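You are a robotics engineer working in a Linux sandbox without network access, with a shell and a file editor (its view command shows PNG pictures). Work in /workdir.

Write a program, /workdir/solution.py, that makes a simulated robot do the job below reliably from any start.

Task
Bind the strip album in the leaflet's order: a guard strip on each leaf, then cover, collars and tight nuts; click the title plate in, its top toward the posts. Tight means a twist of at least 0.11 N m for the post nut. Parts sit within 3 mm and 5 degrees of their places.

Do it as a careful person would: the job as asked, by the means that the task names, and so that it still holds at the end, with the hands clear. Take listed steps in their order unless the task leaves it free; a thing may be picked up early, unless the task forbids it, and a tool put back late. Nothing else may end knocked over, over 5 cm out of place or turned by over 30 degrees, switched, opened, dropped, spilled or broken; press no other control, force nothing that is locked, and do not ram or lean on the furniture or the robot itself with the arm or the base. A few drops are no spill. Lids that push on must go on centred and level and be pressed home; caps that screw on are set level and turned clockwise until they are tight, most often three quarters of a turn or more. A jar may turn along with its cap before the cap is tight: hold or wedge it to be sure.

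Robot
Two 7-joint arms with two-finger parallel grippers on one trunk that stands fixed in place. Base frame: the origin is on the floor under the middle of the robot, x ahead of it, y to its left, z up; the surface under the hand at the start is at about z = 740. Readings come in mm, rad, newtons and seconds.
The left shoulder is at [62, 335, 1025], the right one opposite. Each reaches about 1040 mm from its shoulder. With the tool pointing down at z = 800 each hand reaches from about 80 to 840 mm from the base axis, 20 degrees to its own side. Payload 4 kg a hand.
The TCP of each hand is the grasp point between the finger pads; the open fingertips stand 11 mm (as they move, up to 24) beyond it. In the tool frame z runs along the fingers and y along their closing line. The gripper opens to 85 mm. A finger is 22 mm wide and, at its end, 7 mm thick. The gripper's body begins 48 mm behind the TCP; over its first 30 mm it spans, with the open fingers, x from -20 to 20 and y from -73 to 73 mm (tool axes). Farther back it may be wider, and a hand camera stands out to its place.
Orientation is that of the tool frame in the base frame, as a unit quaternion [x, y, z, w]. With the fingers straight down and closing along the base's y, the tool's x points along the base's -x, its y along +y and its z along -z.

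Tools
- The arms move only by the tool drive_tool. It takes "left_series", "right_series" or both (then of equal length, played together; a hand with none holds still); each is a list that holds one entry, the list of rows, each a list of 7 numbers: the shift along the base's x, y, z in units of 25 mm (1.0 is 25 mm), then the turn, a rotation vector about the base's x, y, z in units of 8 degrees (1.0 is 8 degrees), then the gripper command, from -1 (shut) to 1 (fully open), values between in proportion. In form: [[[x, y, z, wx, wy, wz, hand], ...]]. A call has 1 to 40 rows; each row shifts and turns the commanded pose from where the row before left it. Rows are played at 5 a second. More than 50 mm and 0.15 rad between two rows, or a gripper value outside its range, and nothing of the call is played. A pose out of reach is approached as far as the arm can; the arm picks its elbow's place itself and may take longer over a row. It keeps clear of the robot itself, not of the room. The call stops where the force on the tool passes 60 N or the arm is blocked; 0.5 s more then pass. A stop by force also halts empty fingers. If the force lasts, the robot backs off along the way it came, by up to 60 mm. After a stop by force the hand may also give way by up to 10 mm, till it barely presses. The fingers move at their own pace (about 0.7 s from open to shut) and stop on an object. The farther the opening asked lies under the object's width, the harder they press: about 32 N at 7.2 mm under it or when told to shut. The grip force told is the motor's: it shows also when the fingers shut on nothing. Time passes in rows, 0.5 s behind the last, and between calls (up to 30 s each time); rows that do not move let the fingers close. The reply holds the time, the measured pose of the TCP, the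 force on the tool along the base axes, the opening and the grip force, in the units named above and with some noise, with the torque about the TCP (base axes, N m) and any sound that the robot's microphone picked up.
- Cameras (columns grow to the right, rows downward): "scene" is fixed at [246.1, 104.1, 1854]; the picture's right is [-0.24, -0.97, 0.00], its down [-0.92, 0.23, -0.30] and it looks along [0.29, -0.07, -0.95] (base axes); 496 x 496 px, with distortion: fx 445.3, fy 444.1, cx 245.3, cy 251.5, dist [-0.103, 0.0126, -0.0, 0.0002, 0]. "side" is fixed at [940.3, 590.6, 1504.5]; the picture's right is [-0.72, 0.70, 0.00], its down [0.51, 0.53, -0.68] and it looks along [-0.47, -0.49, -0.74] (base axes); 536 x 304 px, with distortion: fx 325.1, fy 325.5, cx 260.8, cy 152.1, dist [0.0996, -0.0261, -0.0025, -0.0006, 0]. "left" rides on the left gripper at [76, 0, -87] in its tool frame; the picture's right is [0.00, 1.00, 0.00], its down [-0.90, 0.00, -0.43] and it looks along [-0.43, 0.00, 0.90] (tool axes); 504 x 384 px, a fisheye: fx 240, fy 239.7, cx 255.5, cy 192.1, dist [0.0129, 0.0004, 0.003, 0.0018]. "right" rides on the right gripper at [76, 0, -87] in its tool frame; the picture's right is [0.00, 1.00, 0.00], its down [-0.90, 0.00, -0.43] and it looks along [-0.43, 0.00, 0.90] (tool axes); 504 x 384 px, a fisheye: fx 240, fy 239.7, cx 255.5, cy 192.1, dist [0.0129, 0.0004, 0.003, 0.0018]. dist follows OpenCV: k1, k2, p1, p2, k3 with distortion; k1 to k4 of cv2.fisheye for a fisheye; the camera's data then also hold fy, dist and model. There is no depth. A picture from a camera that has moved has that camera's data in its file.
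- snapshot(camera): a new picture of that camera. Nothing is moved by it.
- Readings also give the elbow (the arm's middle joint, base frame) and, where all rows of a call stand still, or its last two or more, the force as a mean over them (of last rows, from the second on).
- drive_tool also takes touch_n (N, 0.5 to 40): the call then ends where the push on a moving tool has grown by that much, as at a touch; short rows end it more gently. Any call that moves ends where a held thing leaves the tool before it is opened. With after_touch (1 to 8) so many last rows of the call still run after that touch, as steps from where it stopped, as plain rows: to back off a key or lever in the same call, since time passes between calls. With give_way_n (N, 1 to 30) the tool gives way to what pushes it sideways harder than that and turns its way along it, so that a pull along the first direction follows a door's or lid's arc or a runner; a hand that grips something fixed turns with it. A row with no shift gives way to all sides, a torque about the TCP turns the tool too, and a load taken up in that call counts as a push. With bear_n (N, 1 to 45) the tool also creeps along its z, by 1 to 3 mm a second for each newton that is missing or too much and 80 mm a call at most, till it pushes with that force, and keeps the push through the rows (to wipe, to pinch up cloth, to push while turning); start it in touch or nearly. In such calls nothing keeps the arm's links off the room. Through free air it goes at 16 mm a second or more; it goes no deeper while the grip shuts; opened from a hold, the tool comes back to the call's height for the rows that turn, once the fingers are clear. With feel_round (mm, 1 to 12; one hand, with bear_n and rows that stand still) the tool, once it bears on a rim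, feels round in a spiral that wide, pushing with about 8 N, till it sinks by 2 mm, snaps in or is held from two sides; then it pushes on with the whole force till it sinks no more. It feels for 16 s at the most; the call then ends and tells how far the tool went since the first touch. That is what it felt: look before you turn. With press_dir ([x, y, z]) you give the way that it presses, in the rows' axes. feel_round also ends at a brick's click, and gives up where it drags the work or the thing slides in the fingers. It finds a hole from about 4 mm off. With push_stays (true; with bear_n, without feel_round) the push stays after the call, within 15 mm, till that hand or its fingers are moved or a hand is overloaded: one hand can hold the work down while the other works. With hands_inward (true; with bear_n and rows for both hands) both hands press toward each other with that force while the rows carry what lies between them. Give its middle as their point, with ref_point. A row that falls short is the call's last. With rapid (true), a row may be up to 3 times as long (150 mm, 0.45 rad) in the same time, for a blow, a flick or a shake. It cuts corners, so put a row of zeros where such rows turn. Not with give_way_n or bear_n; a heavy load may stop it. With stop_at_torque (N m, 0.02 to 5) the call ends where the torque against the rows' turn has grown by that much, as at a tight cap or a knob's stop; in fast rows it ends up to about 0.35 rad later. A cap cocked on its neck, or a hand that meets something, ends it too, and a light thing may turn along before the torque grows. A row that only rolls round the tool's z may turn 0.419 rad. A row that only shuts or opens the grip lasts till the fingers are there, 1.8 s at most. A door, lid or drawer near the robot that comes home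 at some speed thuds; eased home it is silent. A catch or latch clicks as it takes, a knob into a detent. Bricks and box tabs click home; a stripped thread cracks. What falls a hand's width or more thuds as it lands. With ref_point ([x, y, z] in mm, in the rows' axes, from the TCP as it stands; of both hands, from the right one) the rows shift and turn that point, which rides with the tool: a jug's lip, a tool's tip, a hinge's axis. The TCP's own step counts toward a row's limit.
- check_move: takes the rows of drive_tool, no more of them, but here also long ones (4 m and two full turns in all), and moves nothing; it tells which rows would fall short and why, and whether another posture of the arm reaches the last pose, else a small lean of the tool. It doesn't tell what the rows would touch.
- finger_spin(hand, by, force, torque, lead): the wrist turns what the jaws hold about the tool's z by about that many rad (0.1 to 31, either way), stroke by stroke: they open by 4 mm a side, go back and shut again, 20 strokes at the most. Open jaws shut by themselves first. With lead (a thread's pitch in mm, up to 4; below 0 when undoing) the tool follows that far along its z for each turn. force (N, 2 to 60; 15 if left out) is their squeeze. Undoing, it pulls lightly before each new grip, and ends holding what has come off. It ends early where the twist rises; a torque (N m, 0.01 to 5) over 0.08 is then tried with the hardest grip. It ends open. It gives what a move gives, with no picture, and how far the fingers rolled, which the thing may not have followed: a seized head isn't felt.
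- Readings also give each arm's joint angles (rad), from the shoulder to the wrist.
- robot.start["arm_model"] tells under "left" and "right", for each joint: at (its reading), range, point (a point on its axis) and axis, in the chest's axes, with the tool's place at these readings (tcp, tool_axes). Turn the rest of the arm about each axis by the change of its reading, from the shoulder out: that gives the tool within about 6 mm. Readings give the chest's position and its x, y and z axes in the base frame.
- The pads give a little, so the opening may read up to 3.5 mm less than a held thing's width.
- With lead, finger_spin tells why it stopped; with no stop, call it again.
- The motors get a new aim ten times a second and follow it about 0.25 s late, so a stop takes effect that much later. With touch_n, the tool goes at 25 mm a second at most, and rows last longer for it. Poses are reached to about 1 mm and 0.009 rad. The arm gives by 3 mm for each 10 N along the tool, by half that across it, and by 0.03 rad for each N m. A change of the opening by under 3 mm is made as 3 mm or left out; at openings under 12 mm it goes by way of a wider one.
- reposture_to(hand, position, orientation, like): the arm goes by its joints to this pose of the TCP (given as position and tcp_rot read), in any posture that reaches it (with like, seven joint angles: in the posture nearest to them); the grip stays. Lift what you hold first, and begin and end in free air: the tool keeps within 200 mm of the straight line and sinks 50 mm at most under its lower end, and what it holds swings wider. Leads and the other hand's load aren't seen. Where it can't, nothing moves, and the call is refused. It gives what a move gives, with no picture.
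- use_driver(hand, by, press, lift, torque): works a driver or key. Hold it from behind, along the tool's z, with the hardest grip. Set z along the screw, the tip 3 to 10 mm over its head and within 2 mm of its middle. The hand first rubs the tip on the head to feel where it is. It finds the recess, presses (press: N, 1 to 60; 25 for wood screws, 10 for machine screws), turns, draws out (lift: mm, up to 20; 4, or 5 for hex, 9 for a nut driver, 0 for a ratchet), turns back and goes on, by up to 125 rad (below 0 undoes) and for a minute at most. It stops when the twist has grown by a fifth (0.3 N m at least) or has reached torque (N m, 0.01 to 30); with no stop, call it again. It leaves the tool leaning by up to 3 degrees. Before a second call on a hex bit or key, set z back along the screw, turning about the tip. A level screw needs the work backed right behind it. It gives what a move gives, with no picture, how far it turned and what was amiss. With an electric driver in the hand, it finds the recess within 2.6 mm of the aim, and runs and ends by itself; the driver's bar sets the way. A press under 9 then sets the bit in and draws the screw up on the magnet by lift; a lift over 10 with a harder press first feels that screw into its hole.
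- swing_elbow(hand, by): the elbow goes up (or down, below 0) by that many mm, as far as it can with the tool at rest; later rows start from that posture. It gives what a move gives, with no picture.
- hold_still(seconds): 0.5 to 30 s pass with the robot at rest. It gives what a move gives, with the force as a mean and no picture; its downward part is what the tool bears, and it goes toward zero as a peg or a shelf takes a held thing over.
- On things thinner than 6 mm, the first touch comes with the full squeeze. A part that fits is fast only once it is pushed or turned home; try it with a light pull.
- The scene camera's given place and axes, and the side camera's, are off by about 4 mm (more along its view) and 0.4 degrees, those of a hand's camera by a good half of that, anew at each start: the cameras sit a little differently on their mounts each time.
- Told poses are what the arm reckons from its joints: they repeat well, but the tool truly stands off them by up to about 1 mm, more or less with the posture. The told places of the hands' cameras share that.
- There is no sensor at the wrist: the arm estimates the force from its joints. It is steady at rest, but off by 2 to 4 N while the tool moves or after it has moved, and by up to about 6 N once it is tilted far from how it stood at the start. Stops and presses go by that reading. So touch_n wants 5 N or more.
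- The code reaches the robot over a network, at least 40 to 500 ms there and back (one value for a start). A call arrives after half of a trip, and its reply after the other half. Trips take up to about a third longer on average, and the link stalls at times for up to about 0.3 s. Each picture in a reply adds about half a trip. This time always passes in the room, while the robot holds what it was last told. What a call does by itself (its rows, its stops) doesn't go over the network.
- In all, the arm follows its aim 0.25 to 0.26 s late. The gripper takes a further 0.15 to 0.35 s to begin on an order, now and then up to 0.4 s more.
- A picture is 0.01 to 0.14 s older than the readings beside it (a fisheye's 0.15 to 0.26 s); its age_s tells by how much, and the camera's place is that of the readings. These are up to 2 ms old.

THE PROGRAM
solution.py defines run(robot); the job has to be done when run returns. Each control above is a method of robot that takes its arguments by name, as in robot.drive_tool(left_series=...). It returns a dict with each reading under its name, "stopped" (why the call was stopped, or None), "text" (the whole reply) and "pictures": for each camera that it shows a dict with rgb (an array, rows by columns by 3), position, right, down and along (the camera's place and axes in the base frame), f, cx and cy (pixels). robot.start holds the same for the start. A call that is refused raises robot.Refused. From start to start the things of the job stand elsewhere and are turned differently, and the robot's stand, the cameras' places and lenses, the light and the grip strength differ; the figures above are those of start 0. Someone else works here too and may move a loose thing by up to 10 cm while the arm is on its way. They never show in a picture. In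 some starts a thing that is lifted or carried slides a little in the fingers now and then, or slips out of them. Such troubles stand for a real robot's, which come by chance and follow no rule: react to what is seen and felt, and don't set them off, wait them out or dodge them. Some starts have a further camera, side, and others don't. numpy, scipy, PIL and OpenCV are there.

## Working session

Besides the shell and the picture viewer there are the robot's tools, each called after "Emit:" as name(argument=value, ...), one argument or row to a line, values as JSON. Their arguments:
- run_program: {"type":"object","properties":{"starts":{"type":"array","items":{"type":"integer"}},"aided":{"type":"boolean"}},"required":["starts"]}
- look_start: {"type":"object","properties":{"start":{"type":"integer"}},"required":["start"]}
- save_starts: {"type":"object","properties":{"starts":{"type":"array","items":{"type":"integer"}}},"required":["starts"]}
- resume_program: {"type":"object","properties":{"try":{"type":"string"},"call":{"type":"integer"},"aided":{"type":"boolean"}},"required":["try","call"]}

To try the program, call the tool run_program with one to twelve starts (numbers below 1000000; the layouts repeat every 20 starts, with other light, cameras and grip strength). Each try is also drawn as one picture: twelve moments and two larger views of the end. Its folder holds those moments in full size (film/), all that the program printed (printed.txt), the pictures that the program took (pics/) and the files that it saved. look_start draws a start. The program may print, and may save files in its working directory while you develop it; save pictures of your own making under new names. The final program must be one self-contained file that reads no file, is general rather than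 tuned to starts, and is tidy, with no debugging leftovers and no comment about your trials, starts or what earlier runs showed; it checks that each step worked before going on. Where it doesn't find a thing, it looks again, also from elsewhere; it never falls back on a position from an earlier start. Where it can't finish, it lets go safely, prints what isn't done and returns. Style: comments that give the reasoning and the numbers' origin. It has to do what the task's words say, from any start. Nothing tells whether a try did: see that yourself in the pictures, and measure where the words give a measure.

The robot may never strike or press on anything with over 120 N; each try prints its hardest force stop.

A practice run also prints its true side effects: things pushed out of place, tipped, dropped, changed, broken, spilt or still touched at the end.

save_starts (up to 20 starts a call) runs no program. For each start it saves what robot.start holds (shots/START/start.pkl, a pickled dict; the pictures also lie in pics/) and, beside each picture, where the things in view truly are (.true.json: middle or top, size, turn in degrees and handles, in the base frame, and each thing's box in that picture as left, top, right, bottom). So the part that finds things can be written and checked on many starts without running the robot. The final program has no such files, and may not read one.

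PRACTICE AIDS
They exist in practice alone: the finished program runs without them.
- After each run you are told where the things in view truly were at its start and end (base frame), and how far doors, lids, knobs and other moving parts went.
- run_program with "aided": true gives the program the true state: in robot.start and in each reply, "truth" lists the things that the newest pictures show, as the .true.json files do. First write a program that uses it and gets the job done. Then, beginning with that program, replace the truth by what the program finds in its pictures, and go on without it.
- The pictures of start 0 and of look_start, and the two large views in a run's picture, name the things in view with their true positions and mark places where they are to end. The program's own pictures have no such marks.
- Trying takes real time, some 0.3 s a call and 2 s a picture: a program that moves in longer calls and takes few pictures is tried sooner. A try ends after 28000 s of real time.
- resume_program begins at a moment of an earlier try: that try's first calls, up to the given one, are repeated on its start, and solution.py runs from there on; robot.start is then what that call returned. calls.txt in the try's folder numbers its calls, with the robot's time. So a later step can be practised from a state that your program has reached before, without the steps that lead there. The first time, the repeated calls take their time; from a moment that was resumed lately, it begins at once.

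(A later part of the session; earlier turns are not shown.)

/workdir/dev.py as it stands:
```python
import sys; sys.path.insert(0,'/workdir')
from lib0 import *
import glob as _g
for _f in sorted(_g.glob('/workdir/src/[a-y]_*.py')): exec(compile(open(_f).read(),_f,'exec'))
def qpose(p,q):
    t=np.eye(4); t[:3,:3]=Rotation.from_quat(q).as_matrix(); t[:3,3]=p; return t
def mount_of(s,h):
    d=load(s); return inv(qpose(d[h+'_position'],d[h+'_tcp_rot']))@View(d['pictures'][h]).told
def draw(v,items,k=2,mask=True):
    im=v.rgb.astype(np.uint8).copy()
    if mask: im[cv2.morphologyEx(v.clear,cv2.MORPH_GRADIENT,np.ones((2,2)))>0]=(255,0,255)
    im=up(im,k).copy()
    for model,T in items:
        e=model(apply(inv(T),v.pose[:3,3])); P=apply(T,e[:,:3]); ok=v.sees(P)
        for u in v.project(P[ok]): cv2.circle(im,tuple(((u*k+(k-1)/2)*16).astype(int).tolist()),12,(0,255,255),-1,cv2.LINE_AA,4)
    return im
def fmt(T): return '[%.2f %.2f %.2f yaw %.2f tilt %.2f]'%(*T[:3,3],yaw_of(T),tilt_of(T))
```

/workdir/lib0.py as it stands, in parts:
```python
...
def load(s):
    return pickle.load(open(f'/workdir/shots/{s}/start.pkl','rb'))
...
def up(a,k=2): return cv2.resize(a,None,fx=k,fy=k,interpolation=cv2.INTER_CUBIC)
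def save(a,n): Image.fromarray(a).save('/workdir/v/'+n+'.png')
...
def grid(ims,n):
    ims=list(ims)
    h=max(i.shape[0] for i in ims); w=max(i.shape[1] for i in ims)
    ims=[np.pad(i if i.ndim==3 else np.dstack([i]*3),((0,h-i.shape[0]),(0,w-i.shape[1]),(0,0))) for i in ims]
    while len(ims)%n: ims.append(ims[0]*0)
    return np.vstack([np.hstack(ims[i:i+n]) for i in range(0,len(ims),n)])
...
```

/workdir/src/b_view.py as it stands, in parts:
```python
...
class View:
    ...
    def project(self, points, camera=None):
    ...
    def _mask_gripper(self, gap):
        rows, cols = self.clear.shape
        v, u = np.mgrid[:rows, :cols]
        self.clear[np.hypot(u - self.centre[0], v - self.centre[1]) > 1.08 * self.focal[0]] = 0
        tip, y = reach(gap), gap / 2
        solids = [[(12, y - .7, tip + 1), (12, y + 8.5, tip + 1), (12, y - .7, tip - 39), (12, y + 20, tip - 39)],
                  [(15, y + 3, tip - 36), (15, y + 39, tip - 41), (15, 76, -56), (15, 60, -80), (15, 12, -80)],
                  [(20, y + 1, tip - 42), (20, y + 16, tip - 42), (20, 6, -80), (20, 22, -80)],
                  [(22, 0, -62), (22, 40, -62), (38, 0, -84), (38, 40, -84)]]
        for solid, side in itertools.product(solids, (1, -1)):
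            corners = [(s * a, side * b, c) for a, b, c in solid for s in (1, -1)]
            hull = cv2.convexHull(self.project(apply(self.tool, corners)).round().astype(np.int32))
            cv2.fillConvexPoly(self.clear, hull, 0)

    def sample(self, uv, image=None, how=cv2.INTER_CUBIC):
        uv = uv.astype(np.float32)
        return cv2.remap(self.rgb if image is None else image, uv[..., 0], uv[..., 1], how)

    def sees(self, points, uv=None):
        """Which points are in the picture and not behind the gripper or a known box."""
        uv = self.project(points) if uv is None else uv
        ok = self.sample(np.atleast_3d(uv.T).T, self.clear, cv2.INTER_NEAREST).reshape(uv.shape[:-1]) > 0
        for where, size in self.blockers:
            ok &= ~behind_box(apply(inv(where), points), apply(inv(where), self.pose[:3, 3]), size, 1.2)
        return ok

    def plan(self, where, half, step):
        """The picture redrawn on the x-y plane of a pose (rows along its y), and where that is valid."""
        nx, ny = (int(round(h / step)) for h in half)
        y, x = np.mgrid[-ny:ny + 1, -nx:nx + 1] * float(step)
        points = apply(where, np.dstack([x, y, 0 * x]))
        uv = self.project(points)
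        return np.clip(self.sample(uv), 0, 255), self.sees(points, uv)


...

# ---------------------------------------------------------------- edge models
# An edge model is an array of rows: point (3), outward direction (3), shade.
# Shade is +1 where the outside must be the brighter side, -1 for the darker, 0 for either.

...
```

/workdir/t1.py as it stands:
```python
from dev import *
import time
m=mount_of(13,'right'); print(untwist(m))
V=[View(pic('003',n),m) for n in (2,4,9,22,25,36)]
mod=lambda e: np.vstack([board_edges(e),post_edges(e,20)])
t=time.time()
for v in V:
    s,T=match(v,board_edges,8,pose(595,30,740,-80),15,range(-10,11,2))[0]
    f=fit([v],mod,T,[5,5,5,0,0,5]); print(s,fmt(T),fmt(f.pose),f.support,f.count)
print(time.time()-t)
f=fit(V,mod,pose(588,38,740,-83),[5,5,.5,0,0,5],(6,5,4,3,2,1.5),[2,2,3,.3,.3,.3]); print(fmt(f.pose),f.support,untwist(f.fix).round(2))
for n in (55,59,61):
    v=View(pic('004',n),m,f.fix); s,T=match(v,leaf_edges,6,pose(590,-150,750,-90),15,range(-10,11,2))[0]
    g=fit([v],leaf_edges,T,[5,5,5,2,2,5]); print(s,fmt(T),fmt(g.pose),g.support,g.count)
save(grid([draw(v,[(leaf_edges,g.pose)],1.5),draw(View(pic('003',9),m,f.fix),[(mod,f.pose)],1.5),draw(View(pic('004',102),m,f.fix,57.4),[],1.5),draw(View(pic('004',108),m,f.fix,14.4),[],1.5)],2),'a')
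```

```bash
cd /workdir && cat lib0.py && cat base0.py && cat solution.py | tail -60 && head -80 all.txt
```

```text
import pickle, json, numpy as np, cv2
from PIL import Image
def load(s):
    return pickle.load(open(f'/workdir/shots/{s}/start.pkl','rb'))
def truth(s):
    out=[]
    import glob
    for f in glob.glob(f'/workdir/shots/{s}/pics/*.true.json'):
        for t in json.load(open(f))['things']:
            if not any(t['name']==o['name'] and t['centre']==o['centre'] for o in out): out.append(t)
    return out
def up(a,k=2): return cv2.resize(a,None,fx=k,fy=k,interpolation=cv2.INTER_CUBIC)
def save(a,n): Image.fromarray(a).save('/workdir/v/'+n+'.png')
import glob,os
def pic(run,n):
    f=glob.glob(f'/workdir/runs/{run}*/pics/{n:03d}_*.png')[0]
    d=json.load(open(f[:-4]+'.json')); d={k:(np.array(v) if isinstance(v,list) else v) for k,v in d.items()}
    d['rgb']=np.array(Image.open(f).convert('RGB')); return d
def grid(ims,n):
    ims=list(ims)
    h=max(i.shape[0] for i in ims); w=max(i.shape[1] for i in ims)
    ims=[np.pad(i if i.ndim==3 else np.dstack([i]*3),((0,h-i.shape[0]),(0,w-i.shape[1]),(0,0))) for i in ims]
    while len(ims)%n: ims.append(ims[0]*0)
    return np.vstack([np.hstack(ims[i:i+n]) for i in range(0,len(ims),n)])
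def axes(p):
    M=np.array([p['right'],p['down'],p['along']],float); u,_,vt=np.linalg.svd(M); return u@vt
def project(p,P):
    c=(np.asarray(P,float)-p['position'])@axes(p).T; k=p['dist']
    if p['model']=='fisheye':
        r=np.hypot(c[...,0],c[...,1])+1e-9; t=np.arctan2(r,c[...,2]); t2=t*t
        s=t*(1+t2*(k[0]+t2*(k[1]+t2*(k[2]+t2*k[3]))))/r
        x=c[...,0]*s; y=c[...,1]*s
    else:
        a=c[...,0]/c[...,2]; b=c[...,1]/c[...,2]; r2=a*a+b*b; s=1+r2*(k[0]+r2*(k[1]+r2*k[4]))
        x=a*s+2*k[2]*a*b+k[3]*(r2+2*a*a); y=b*s+k[2]*(r2+2*b*b)+2*k[3]*a*b
    return np.stack([x*p['f']+p['cx'],y*p['fy']+p['cy']],-1)
def ray(p,uv):
    uv=np.asarray(uv,float); x=(uv[...,0]-p['cx'])/p['f']; y=(uv[...,1]-p['cy'])/p['fy']; k=p['dist']
    d=np.hypot(x,y)+1e-9; t=d.copy()
    for _ in range(10):
        t2=t*t; t=d/(1+t2*(k[0]+t2*(k[1]+t2*(k[2]+t2*k[3]))))
    return np.stack([x/d*np.sin(t),y/d*np.sin(t),np.cos(t)],-1)@axes(p)
def onz(p,uv,z):
    r=ray(p,uv); return p['position']+r*((z-p['position'][2])/r[...,2])[...,None]
def rect(p,c,yaw,z,w,h,res=.2,gridmm=0):
    a=np.radians(yaw); X=np.array([np.cos(a),np.sin(a),0]); Y=np.array([-np.sin(a),np.cos(a),0])
    u,v=np.meshgrid(np.arange(-w/2,w/2+1e-6,res),np.arange(h/2,-h/2-1e-6,-res))
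    P=np.array([c[0],c[1],z])+u[...,None]*X+v[...,None]*Y
    m=project(p,P).astype(np.float32)
    im=cv2.remap(p['rgb'],m[...,0],m[...,1],cv2.INTER_CUBIC)
    if gridmm:
        g=(np.abs(u/gridmm-np.round(u/gridmm))<res/gridmm/2)&(np.abs(v/gridmm-np.round(v/gridmm))<res/gridmm*2.5)|(np.abs(v/gridmm-np.round(v/gridmm))<res/gridmm/2)&(np.abs(u/gridmm-np.round(u/gridmm))<res/gridmm*2.5)
        im[g]=(0,255,255)
    return im
import numpy as np, cv2, pickle, time
from scipy.spatial.transform import Rotation as Rot
def down(yaw, pitch=0.0):
    return Rot.from_euler('z', yaw, degrees=True)*Rot.from_quat([0,1,0,0])*Rot.from_euler('y',pitch,degrees=True)
class Arm:
    def __init__(s, robot, hand):
        s.r=robot; s.h=hand; s.last=robot.start; s.g=1.0; s.yaw=0.; s.pitch=0.
    def pos(s): return np.array(s.last[s.h+'_position'],float)
    def rot(s): return Rot.from_quat(s.last[s.h+'_tcp_rot'])
    def rows(s,rows,**kw):
        s.last=s.r.drive_tool(**{s.h+'_series':[[[float(x) for x in r] for r in rows]]},**kw); return s.last
    def go(s,p=None,yaw=None,pitch=None,g=None,step=40,astep=.14,hold=1,**kw):
        p=s.pos() if p is None else np.array(p,float)
        yaw=s.yaw if yaw is None else yaw; pitch=s.pitch if pitch is None else pitch
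        if g is not None: s.g=g
        d=p-s.pos()
        n=int(max(1,np.ceil(np.linalg.norm(d)/step),np.ceil(np.radians(np.hypot(yaw-s.yaw,pitch-s.pitch))/astep)))
        R0=s.rot(); rows=[]
        for i in range(1,n+1):
            R=down(s.yaw+(yaw-s.yaw)*i/n,s.pitch+(pitch-s.pitch)*i/n)
            rows.append([*(d/n/25),*(np.degrees((R*R0.inv()).as_rotvec())/8),s.g]); R0=R
        s.rows(rows+[[0]*6+[s.g]]*hold,**kw)
        s.yaw=yaw; s.pitch=pitch
        print('go',s.h,p.round(1),yaw,'err',(s.pos()-p).round(2),np.degrees((s.rot()*R.inv()).as_rotvec()).round(2),'F',s.last[s.h+'_force'],'gap',s.last[s.h+'_finger_gap'],s.last[s.h+'_gripper_force'],'t',s.last['clock'],s.last[s.h+'_joint angles'],s.last['stopped'])
        if not kw and np.linalg.norm(s.pos()-p)>5: raise RuntimeError(s.last['text'])
        return s.last
    def snap(s):
        return s.r.snapshot(camera=s.h)['pictures'][s.h]
import numpy as np, cv2, pickle, time
from scipy.spatial.transform import Rotation as Rot
def down(yaw, pitch=0.0):
    return Rot.from_euler('z', yaw, degrees=True)*Rot.from_quat([0,1,0,0])*Rot.from_euler('y',pitch,degrees=True)
class Arm:
    def __init__(s, robot, hand):
        s.r=robot; s.h=hand; s.last=robot.start; s.g=1.0; s.yaw=0.; s.pitch=0.
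    def pos(s): return np.array(s.last[s.h+'_position'],float)
    def rot(s): return Rot.from_quat(s.last[s.h+'_tcp_rot'])
    def rows(s,rows,**kw):
        s.last=s.r.drive_tool(**{s.h+'_series':[[[float(x) for x in r] for r in rows]]},**kw); return s.last
    def go(s,p=None,yaw=None,pitch=None,g=None,step=40,astep=.14,hold=1,**kw):
        p=s.pos() if p is None else np.array(p,float)
        yaw=s.yaw if yaw is None else yaw; pitch=s.pitch if pitch is None else pitch
        if g is not None: s.g=g
        d=p-s.pos()
        n=int(max(1,np.ceil(np.linalg.norm(d)/step),np.ceil(np.radians(np.hypot(yaw-s.yaw,pitch-s.pitch))/astep)))
        R0=s.rot(); rows=[]
        for i in range(1,n+1):
            R=down(s.yaw+(yaw-s.yaw)*i/n,s.pitch+(pitch-s.pitch)*i/n)
            rows.append([*(d/n/25),*(np.degrees((R*R0.inv()).as_rotvec())/8),s.g]); R0=R
        s.rows(rows+[[0]*6+[s.g]]*hold,**kw)
        s.yaw=yaw; s.pitch=pitch
        print('go',s.h,p.round(1),yaw,'err',(s.pos()-p).round(2),np.degrees((s.rot()*R.inv()).as_rotvec()).round(2),'F',s.last[s.h+'_force'],'gap',s.last[s.h+'_finger_gap'],s.last[s.h+'_gripper_force'],'t',s.last['clock'],s.last[s.h+'_joint angles'],s.last['stopped'])
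        if not kw and np.linalg.norm(s.pos()-p)>5: raise RuntimeError(s.last['text'])
        return s.last
    def snap(s):
        return s.r.snapshot(camera=s.h)['pictures'][s.h]
def run(robot):
    R=Arm(robot,'right')
    cmd=R.pos(); yaw=0
    def st(d,w=0,n=1,hold=1,**kw):
        nonlocal cmd,yaw
        d=np.array(d,float); cmd=cmd+d; yaw+=w
        r=R.rows([[*(d/25/n),0,0,w/8/n,1]]*n+[[0]*6+[1]]*hold,**kw)
        print(d,w,'cmd',cmd.round(2),round(yaw,2),'err',(R.pos()-cmd).round(2),np.degrees((R.rot()*down(yaw).inv()).as_rotvec()).round(2),r['stopped'])
    st([0,0,0])
    st([20.3,50.2,-100],-80,12)
    for i in range(12): st([1.2,0,0])
    for i in range(12): st([.1,0,0])
    for i in range(12): st([-.1,0,0])
    for i in range(10): st([.2,0,2*(-1)**i])
    for i in range(10): st([.2,0,8*(-1)**i],n=2)
    for i in range(10): st([.2,0,4*(-1)**i],n=4,touch_n=10)
    for i in range(10): st([0,0,2*(-1)**i],.1)
    for i in range(10): st([0,0,0],.6)
    for i in range(10): st([0,5.2,0])
== 0 {'scene': ((496, 496, 3), 445.3, 'radial', [246.1, 104.1, 1854.0]), 'right': ((384, 504, 3), 240.0, 'fisheye', [457.3, -100.8, 1074.6]), 'left': ((384, 504, 3), 240.0, 'fisheye', [433.6, 366.4, 1103.8]), 'side': ((304, 536, 3), 325.1, 'radial', [940.3, 590.6, 1504.5])} [508.7, 366.2, 1016.6] [534.0, -100.5, 988.3] [0.1, -0.1, 1024.9]
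    album back board [584.0, -2.0, 773.0] [150.0, 60.0, 66.0] -173.0 [740.0, 805.0] {}
    album cover [483.0, -409.0, 753.0] [150.0, 58.0, 7.0] -117.0 [750.0, 757.0] {}
    blue album leaf [431.0, 165.0, 753.0] [144.0, 56.0, 6.0] -97.0 [750.0, 756.0] {}
    green album leaf [604.0, 143.0, 753.0] [144.0, 56.0, 6.0] -97.0 [750.0, 756.0] {}
    guard strip [416.0, 369.0, 752.0] [144.0, 15.0, 4.0] -90.0 [750.0, 754.0] {}
    guard strip [461.0, 368.0, 752.0] [144.0, 15.0, 4.0] -90.0 [750.0, 754.0] {}
    guard strip [506.0, 368.0, 752.0] [144.0, 15.0, 4.0] -90.0 [750.0, 754.0] {}
    guard strip [551.0, 368.0, 752.0] [144.0, 15.0, 4.0] -90.0 [750.0, 754.0] {}
    guard strip [596.0, 368.0, 752.0] [144.0, 15.0, 4.0] -90.0 [750.0, 754.0] {}
    guard strip [641.0, 367.0, 752.0] [144.0, 15.0, 4.0] -90.0 [750.0, 754.0] {}
    orange album leaf [427.0, -216.0, 753.0] [144.0, 56.0, 6.0] -75.0 [750.0, 756.0] {}
    post collar [682.0, -136.0, 743.0] [18.0, 18.0, 6.0] 67.0 [740.0, 746.0] {}
    post collar [674.0, 175.0, 743.0] [18.0, 18.0, 6.0] -48.0 [740.0, 746.0] {}
    purple album leaf [517.0, 154.0, 753.0] [144.0, 56.0, 6.0] -97.0 [750.0, 756.0] {}
    red album leaf [511.0, -194.0, 753.0] [144.0, 56.0, 6.0] -75.0 [750.0, 756.0] {}
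    yellow album leaf [595.0, -171.0, 753.0] [144.0, 56.0, 6.0] -75.0 [750.0, 756.0] {}
== 1 {'scene': ((496, 496, 3), 429.2, 'radial', [670.9, -103.9, 1870.5]), 'right': ((384, 504, 3), 240.0, 'fisheye', [429.1, -199.2, 1132.0]), 'left': ((384, 504, 3), 240.0, 'fisheye', [385.2, 289.5, 1107.4]), 'side': ((304, 536, 3), 337.7, 'radial', [110.4, -822.2, 1406.3])} [460.7, 288.9, 1020.3] [505.5, -198.4, 1045.5] [0.1, -0.0, 1024.7]
    album back board [490.0, -70.0, 773.0] [150.0, 60.0, 66.0] -119.0 [740.0, 805.0] {}
    album cover [498.0, -459.0, 753.0] [150.0, 58.0, 7.0] -105.0 [750.0, 757.0] {}
    blue album leaf [502.0, 124.0, 753.0] [144.0, 56.0, 6.0] -104.0 [750.0, 756.0] {}
    green album leaf [671.0, 83.0, 753.0] [144.0, 56.0, 6.0] -104.0 [750.0, 756.0] {}
    guard strip [449.0, 303.0, 752.0] [144.0, 15.0, 4.0] -90.0 [750.0, 754.0] {}
    guard strip [494.0, 303.0, 752.0] [144.0, 15.0, 4.0] -90.0 [750.0, 754.0] {}
    guard strip [539.0, 303.0, 752.0] [144.0, 15.0, 4.0] -90.0 [750.0, 754.0] {}
    guard strip [584.0, 303.0, 752.0] [144.0, 15.0, 4.0] -90.0 [750.0, 754.0] {}
    guard strip [629.0, 303.0, 752.0] [144.0, 15.0, 4.0] -90.0 [750.0, 754.0] {}
    guard strip [674.0, 303.0, 752.0] [144.0, 15.0, 4.0] -90.0 [750.0, 754.0] {}
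    orange album leaf [510.0, -263.0, 753.0] [144.0, 56.0, 6.0] -89.0 [750.0, 756.0] {}
    post collar [353.0, 279.0, 743.0] [18.0, 18.0, 6.0] -127.0 [740.0, 746.0] {}
    post collar [639.0, -25.0, 743.0] [18.0, 18.0, 6.0] -99.0 [740.0, 746.0] {}
    purple album leaf [586.0, 103.0, 753.0] [144.0, 56.0, 6.0] -104.0 [750.0, 756.0] {}
    red album leaf [597.0, -261.0, 753.0] [144.0, 56.0, 6.0] -89.0 [750.0, 756.0] {}
    yellow album leaf [684.0, -258.0, 753.0] [144.0, 56.0, 6.0] -89.0 [750.0, 756.0] {}
== 2 {'scene': ((496, 496, 3), 592.1, 'radial', [192.8, 268.8, 2192.4]), 'right': ((384, 504, 3), 240.0, 'fisheye', [372.4, -101.6, 1167.7]), 'left': ((384, 504, 3), 240.0, 'fisheye', [446.0, 346.1, 1077.7]), 'side': ((304, 536, 3), 401.2, 'radial', [144.2, 1052.4, 1688.4])} [521.5, 346.7, 990.6] [448.5, -102.3, 1081.3] [-0.0, 0.1, 1024.6]
    album back board [576.0, -25.0, 773.0] [150.0, 60.0, 66.0] 178.0 [740.0, 805.0] {}
    album cover [563.0, -373.0, 753.0] [150.0, 58.0, 7.0] -78.0 [750.0, 757.0] {}
    blue album leaf [483.0, 124.0, 753.0] [144.0, 56.0, 6.0] -91.0 [750.0, 756.0] {}
    green album leaf [657.0, 122.0, 753.0] [144.0, 56.0, 6.0] -91.0 [750.0, 756.0] {}
    guard strip [410.0, 420.0, 752.0] [144.0, 15.0, 4.0] -87.0 [750.0, 754.0] {}
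    guard strip [455.0, 422.0, 752.0] [144.0, 15.0, 4.0] -87.0 [750.0, 754.0] {}
    guard strip [500.0, 425.0, 752.0] [144.0, 15.0, 4.0] -87.0 [750.0, 754.0] {}
    guard strip [545.0, 427.0, 752.0] [144.0, 15.0, 4.0] -87.0 [750.0, 754.0] {}
    guard strip [590.0, 429.0, 752.0] [144.0, 15.0, 4.0] -87.0 [750.0, 754.0] {}
    guard strip [634.0, 431.0, 752.0] [144.0, 15.0, 4.0] -87.0 [750.0, 754.0] {}
    orange album leaf [419.0, -156.0, 753.0] [144.0, 56.0, 6.0] -89.0 [750.0, 756.0] {}
    post collar [449.0, 284.0, 743.0] [18.0, 18.0, 6.0] 10.0 [740.0, 746.0] {}
    post collar [470.0, 5.0, 743.0] [18.0, 18.0, 6.0] 28.0 [740.0, 746.0] {}
    purple album leaf [570.0, 123.0, 753.0] [144.0, 56.0, 6.0] -91.0 [750.0, 756.0] {}
    red album leaf [506.0, -155.0, 753.0] [144.0, 56.0, 6.0] -89.0 [750.0, 756.0] {}
    yellow album leaf [593.0, -153.0, 753.0] [144.0, 56.0, 6.0] -89.0 [750.0, 756.0] {}
== 3 {'scene': ((496, 496, 3), 603.6, 'radial', [-108.1, 260.9, 2144.4]), 'right': ((384, 504, 3), 240.0, 'fisheye', [296.6, -44.3, 1136.1]), 'left': ((384, 504, 3), 240.0, 'fisheye', [418.0, 386.5, 1107.7]), 'side': ((304, 536, 3), 266.9, 'radial', [775.8, -672.2, 1485.3])} [493.3, 386.9, 1020.4] [373.5, -44.8, 1050.0] [-0.1, -0.0, 1024.7]
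    album back board [475.0, -8.0, 773.0] [150.0, 60.0, 66.0] -88.0 [740.0, 805.0] {}
    album cover [613.0, -330.0, 753.0] [150.0, 58.0, 7.0] -90.0 [750.0, 757.0] {}
    blue album leaf [342.0, 158.0, 753.0] [144.0, 56.0, 6.0] -86.0 [750.0, 756.0] {}
    green album leaf [516.0, 171.0, 753.0] [144.0, 56.0, 6.0] -86.0 [750.0, 756.0] {}
    guard strip [276.0, 359.0, 752.0] [144.0, 15.0, 4.0] -96.0 [750.0, 754.0] {}
    guard strip [321.0, 355.0, 752.0] [144.0, 15.0, 4.0] -96.0 [750.0, 754.0] {}
    guard strip [366.0, 351.0, 752.0] [144.0, 15.0, 4.0] -96.0 [750.0, 754.0] {}
    guard strip [411.0, 346.0, 752.0] [144.0, 15.0, 4.0] -96.0 [750.0, 754.0] {}
    guard strip [456.0, 342.0, 752.0] [144.0, 15.0, 4.0] -96.0 [750.0, 754.0] {}
    guard strip [500.0, 338.0, 752.0] [144.0, 15.0, 4.0] -96.0 [750.0, 754.0] {}
    orange album leaf [346.0, -194.0, 753.0] [144.0, 56.0, 6.0] -93.0 [750.0, 756.0] {}
    post collar [286.0, -179.0, 743.0] [18.0, 18.0, 6.0] -173.0 [740.0, 746.0] {}
    post collar [263.0, -303.0, 743.0] [18.0, 18.0, 6.0] -43.0 [740.0, 746.0] {}
    purple album leaf [429.0, 165.0, 753.0] [144.0, 56.0, 6.0] -86.0 [750.0, 756.0] {}
    red album leaf [433.0, -198.0, 753.0] [144.0, 56.0, 6.0] -93.0 [750.0, 756.0] {}
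    yellow album leaf [520.0, -202.0, 753.0] [144.0, 56.0, 6.0] -93.0 [750.0, 756.0] {}
== 4 {'scene': ((496, 496, 3), 435.0, 'radial', [490.2, 209.7, 1898.8]), 'right': ((384, 504, 3), 240.0, 'fisheye', [376.0, -81.3, 1134.7]), 'left': ((384, 504, 3), 240.0, 'fisheye', [439.8, 403.6, 1156.3]), 'side': ((304, 536, 3), 401.2, 'radial', [-113.8, 674.7, 1945.8])} [514.9, 403.4, 1069.2] [452.6, -80.6, 1048.3] [0.0, 0.1, 1024.7]
    album back board [534.0, 25.0, 773.0] [150.0, 60.0, 66.0] -105.0 [740.0, 805.0] {}
    album cover [642.0, -377.0, 753.0] [150.0, 58.0, 7.0] -114.0 [750.0, 757.0] {}
    blue album leaf [393.0, 205.0, 753.0] [144.0, 56.0, 6.0] -87.0 [750.0, 756.0] {}
    green album leaf [567.0, 214.0, 753.0] [144.0, 56.0, 6.0] -87.0 [750.0, 756.0] {}
    guard strip [370.0, 399.0, 752.0] [144.0, 15.0, 4.0] -90.0 [750.0, 754.0] {}
    guard strip [415.0, 399.0, 752.0] [144.0, 15.0, 4.0] -90.0 [750.0, 754.0] {}
    guard strip [460.0, 399.0, 752.0] [144.0, 15.0, 4.0] -90.0 [750.0, 754.0] {}
    guard strip [505.0, 399.0, 752.0] [144.0, 15.0, 4.0] -90.0 [750.0, 754.0] {}
    guard strip [550.0, 399.0, 752.0] [144.0, 15.0, 4.0] -90.0 [750.0, 754.0] {}
    guard strip [595.0, 400.0, 752.0] [144.0, 15.0, 4.0] -90.0 [750.0, 754.0] {}
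    orange album leaf [341.0, -129.0, 753.0] [144.0, 56.0, 6.0] -98.0 [750.0, 756.0] {}
```

View /workdir/start0/pics/000_scene.png

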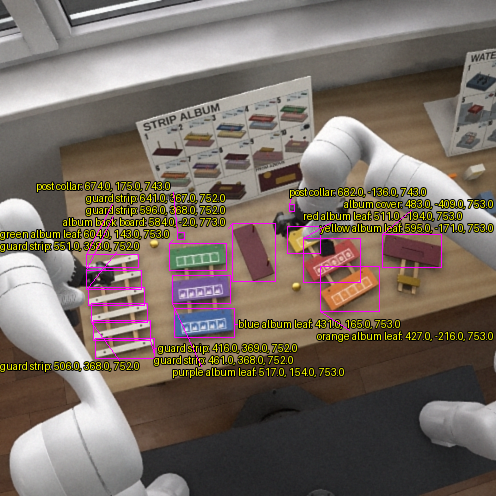

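```bash
cd /workdir && python -c "
from lib0 import *
ims=[load(s)['pictures']['scene']['rgb'] for s in (1,5,7,8,12,13)]
save(grid([up(i,1.3) for i in ims],3),'a')
"
```

```text
(no output)
```

View /workdir/v/a.png

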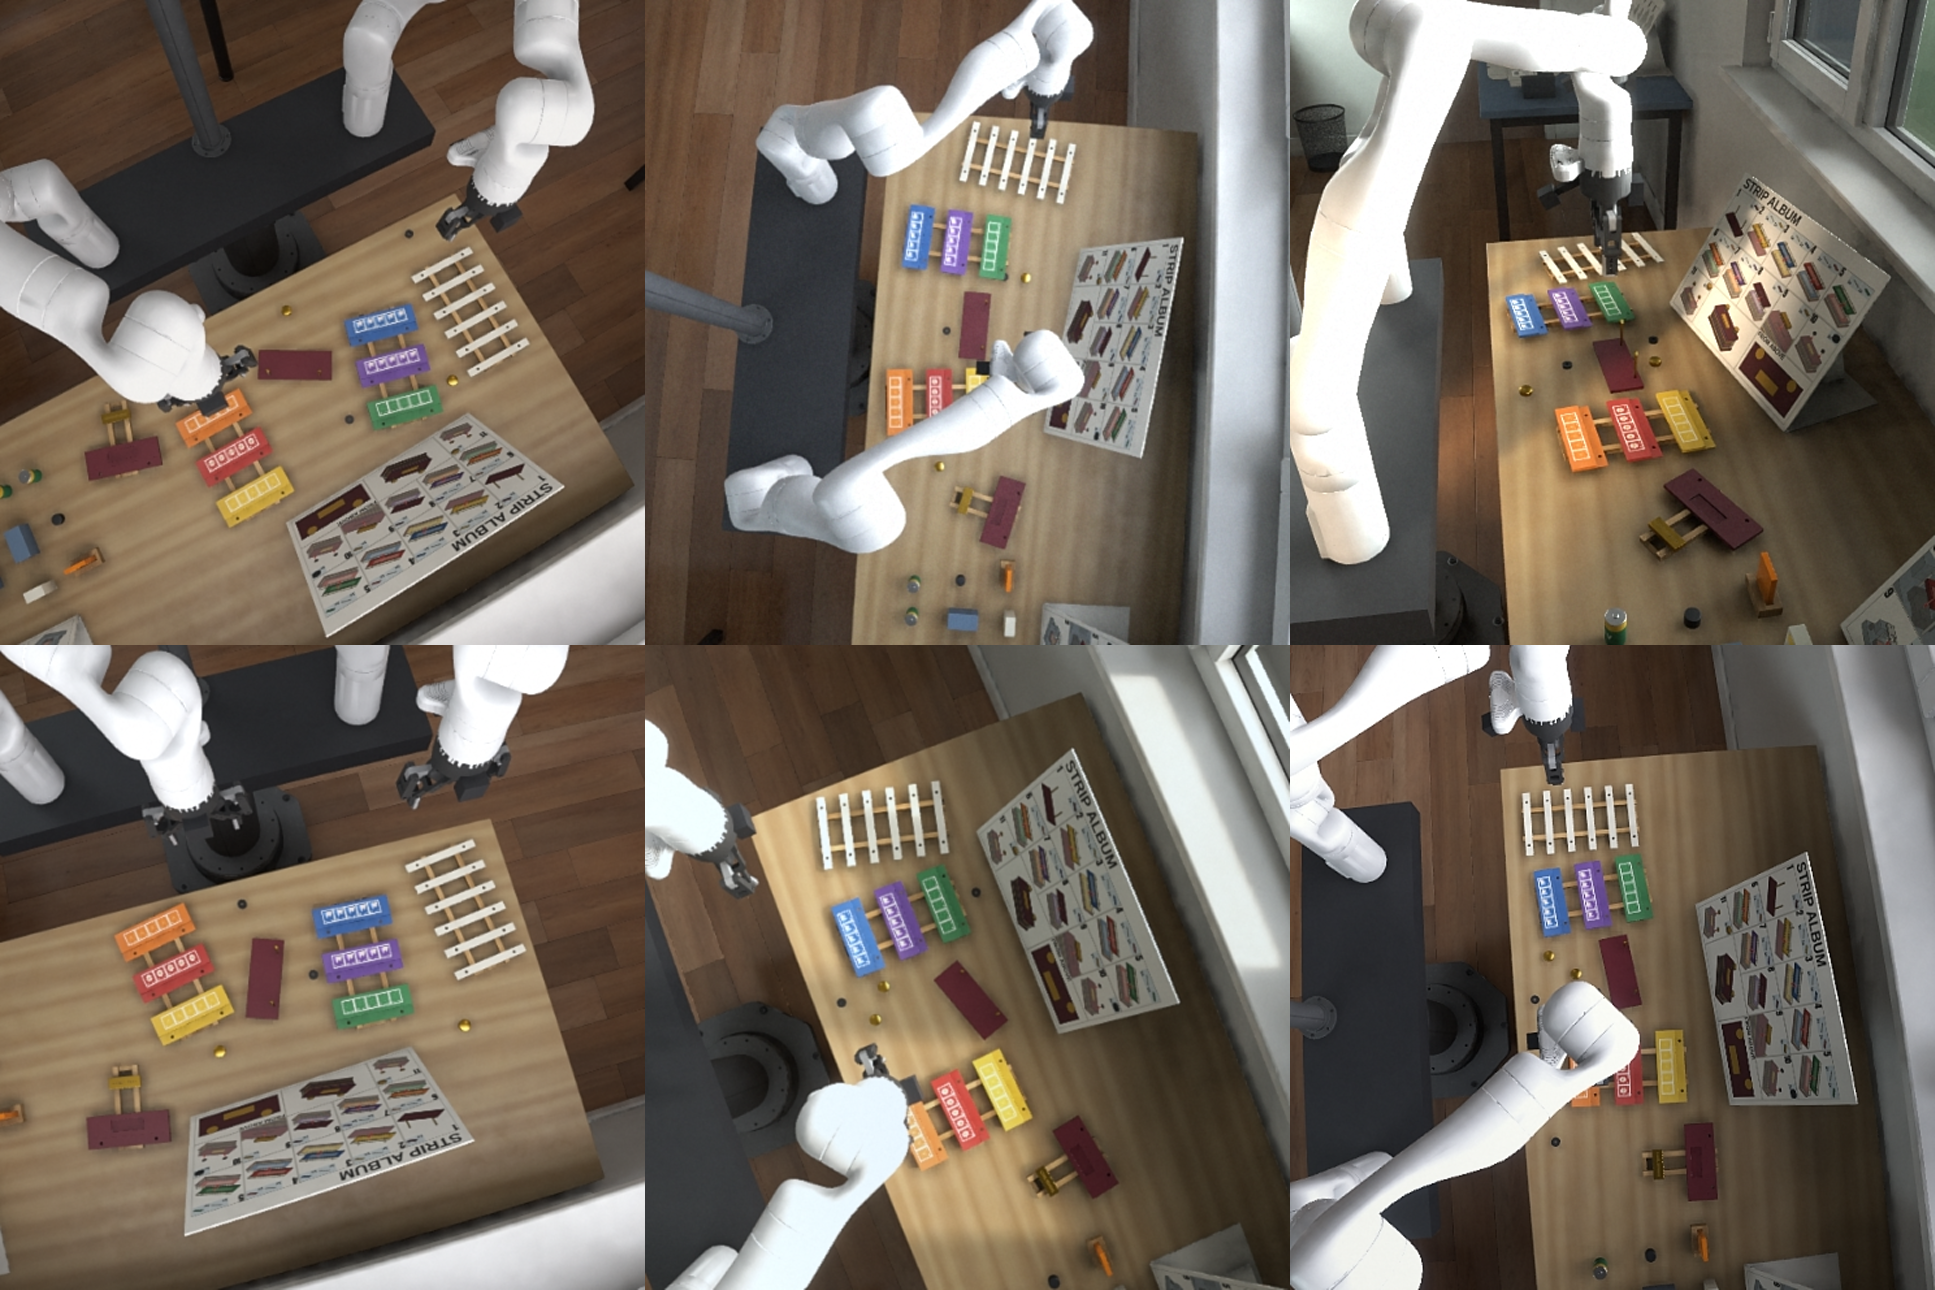

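```bash
cd /workdir && python - <<'EOF'
s=open('src/b_view.py').read()
s=s[:s.index("\n\n# ---------------------------------------------------------------- edge models")]
a=s.index("    def sample("); b=s.index("        for where, size in self.blockers")
s=s[:a]+'''    def sample(self, uv):
        flat = uv.reshape(len(uv), -1, 2).astype(np.float32)
        colour = cv2.remap(self.rgb, flat[..., 0], flat[..., 1], cv2.INTER_CUBIC)
        return np.clip(colour, 0, 255).reshape(*uv.shape[:-1], 3)

    def sees(self, points, uv=None):
        """Which points are in the picture and not behind the gripper or a known box."""
        uv = self.project(points) if uv is None else uv
        pixel = np.clip(uv.round().astype(int), 0, np.array(self.clear.shape[::-1]) - 1)
        ok = self.clear[pixel[..., 1], pixel[..., 0]] > 0
'''+s[b:]
s=s.replace("return np.clip(self.sample(uv), 0, 255), self.sees(points, uv)","return self.sample(uv), self.sees(points, uv)")
s=s.replace("[(22, 0, -62), (22, 40, -62), (38, 0, -84), (38, 40, -84)]","[(22, 0, -47), (22, 40, -47), (38, 0, -84), (38, 40, -84)]")
open('src/b_view.py','w').write(s)
EOF
python t1.py; cat runs/003*/pics/002_right.json; head -30 runs/003*/calls.txt
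```

```text
[ 76.62804794  -0.77195206 -86.0520561  -20.05874397 -19.9556841
  88.36880954]
0.84587383 [586.72 36.66 740.00 yaw -84.00 tilt 0.00] [587.06 37.85 744.42 yaw -83.59 tilt 0.00] 0.8860294117647058 272
0.7954453 [586.72 36.66 740.00 yaw -84.00 tilt 0.00] [586.92 37.95 744.05 yaw -83.65 tilt 0.00] 0.8444444444444444 270
0.77031547 [586.72 36.66 740.00 yaw -84.00 tilt 0.00] [586.74 37.62 742.98 yaw -83.48 tilt 0.00] 0.9479553903345725 269
0.80044216 [588.69 37.01 740.00 yaw -84.00 tilt 0.00] [587.48 36.83 743.15 yaw -83.70 tilt 0.00] 0.9448529411764706 272
0.57399815 [588.69 37.01 740.00 yaw -84.00 tilt 0.00] [587.45 37.07 743.46 yaw -83.65 tilt 0.00] 0.950381679389313 262
0.6480958 [588.69 37.01 740.00 yaw -84.00 tilt 0.00] [587.98 36.89 743.12 yaw -83.76 tilt 0.00] 0.8739837398373984 246
0.27598071098327637
[587.59 37.48 740.14 yaw -83.62 tilt 0.00] 0.7851851851851852 [ 0.2  -1.39  3.24 -0.06  0.12 -0.  ]
0.75267273 [584.00 -159.00 750.00 yaw -92.00 tilt 0.00] [584.19 -159.88 750.17 yaw -92.85 tilt 0.47] 0.9825783972125436 287
0.72182614 [584.00 -159.00 750.00 yaw -92.00 tilt 0.00] [584.07 -159.99 749.54 yaw -92.89 tilt 0.26] 0.9754385964912281 285
0.65655255 [584.00 -160.00 750.00 yaw -94.00 tilt 0.00] [584.14 -159.74 749.82 yaw -92.95 tilt 0.20] 0.967032967032967 273
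{"position": [598.4, 115.1, 945.1], "right": [0.9924, 0.1225, 0.0031], "down": [0.109, -0.8945, 0.4336], "along": [0.0559, -0.43, -0.9011], "f": 240.0, "cx": 255.5, "cy": 192.1, "fy": 239.7, "dist": [0.0129, 0.0004, 0.003, 0.0018], "model": "fisheye", "age_s": 0.187}1 3.2 s drive_tool
2 3.4 s snapshot
3 4.7 s drive_tool
4 4.9 s snapshot
5 6.3 s drive_tool
6 6.4 s snapshot
7 7.8 s drive_tool
8 8.0 s snapshot
9 9.5 s drive_tool
10 9.7 s snapshot
11 11.2 s drive_tool
12 11.4 s snapshot
13 12.8 s drive_tool
14 12.9 s snapshot
15 14.3 s drive_tool
16 14.4 s snapshot
17 16.0 s drive_tool
18 19.5 s drive_tool
19 19.6 s snapshot
20 21.2 s drive_tool
21 22.6 s drive_tool
22 22.8 s snapshot
23 25.2 s drive_tool
24 25.3 s snapshot
25 26.7 s drive_tool
26 26.8 s snapshot
27 29.2 s drive_tool
28 32.2 s drive_tool
29 32.3 s snapshot
30 33.7 s drive_tool
```

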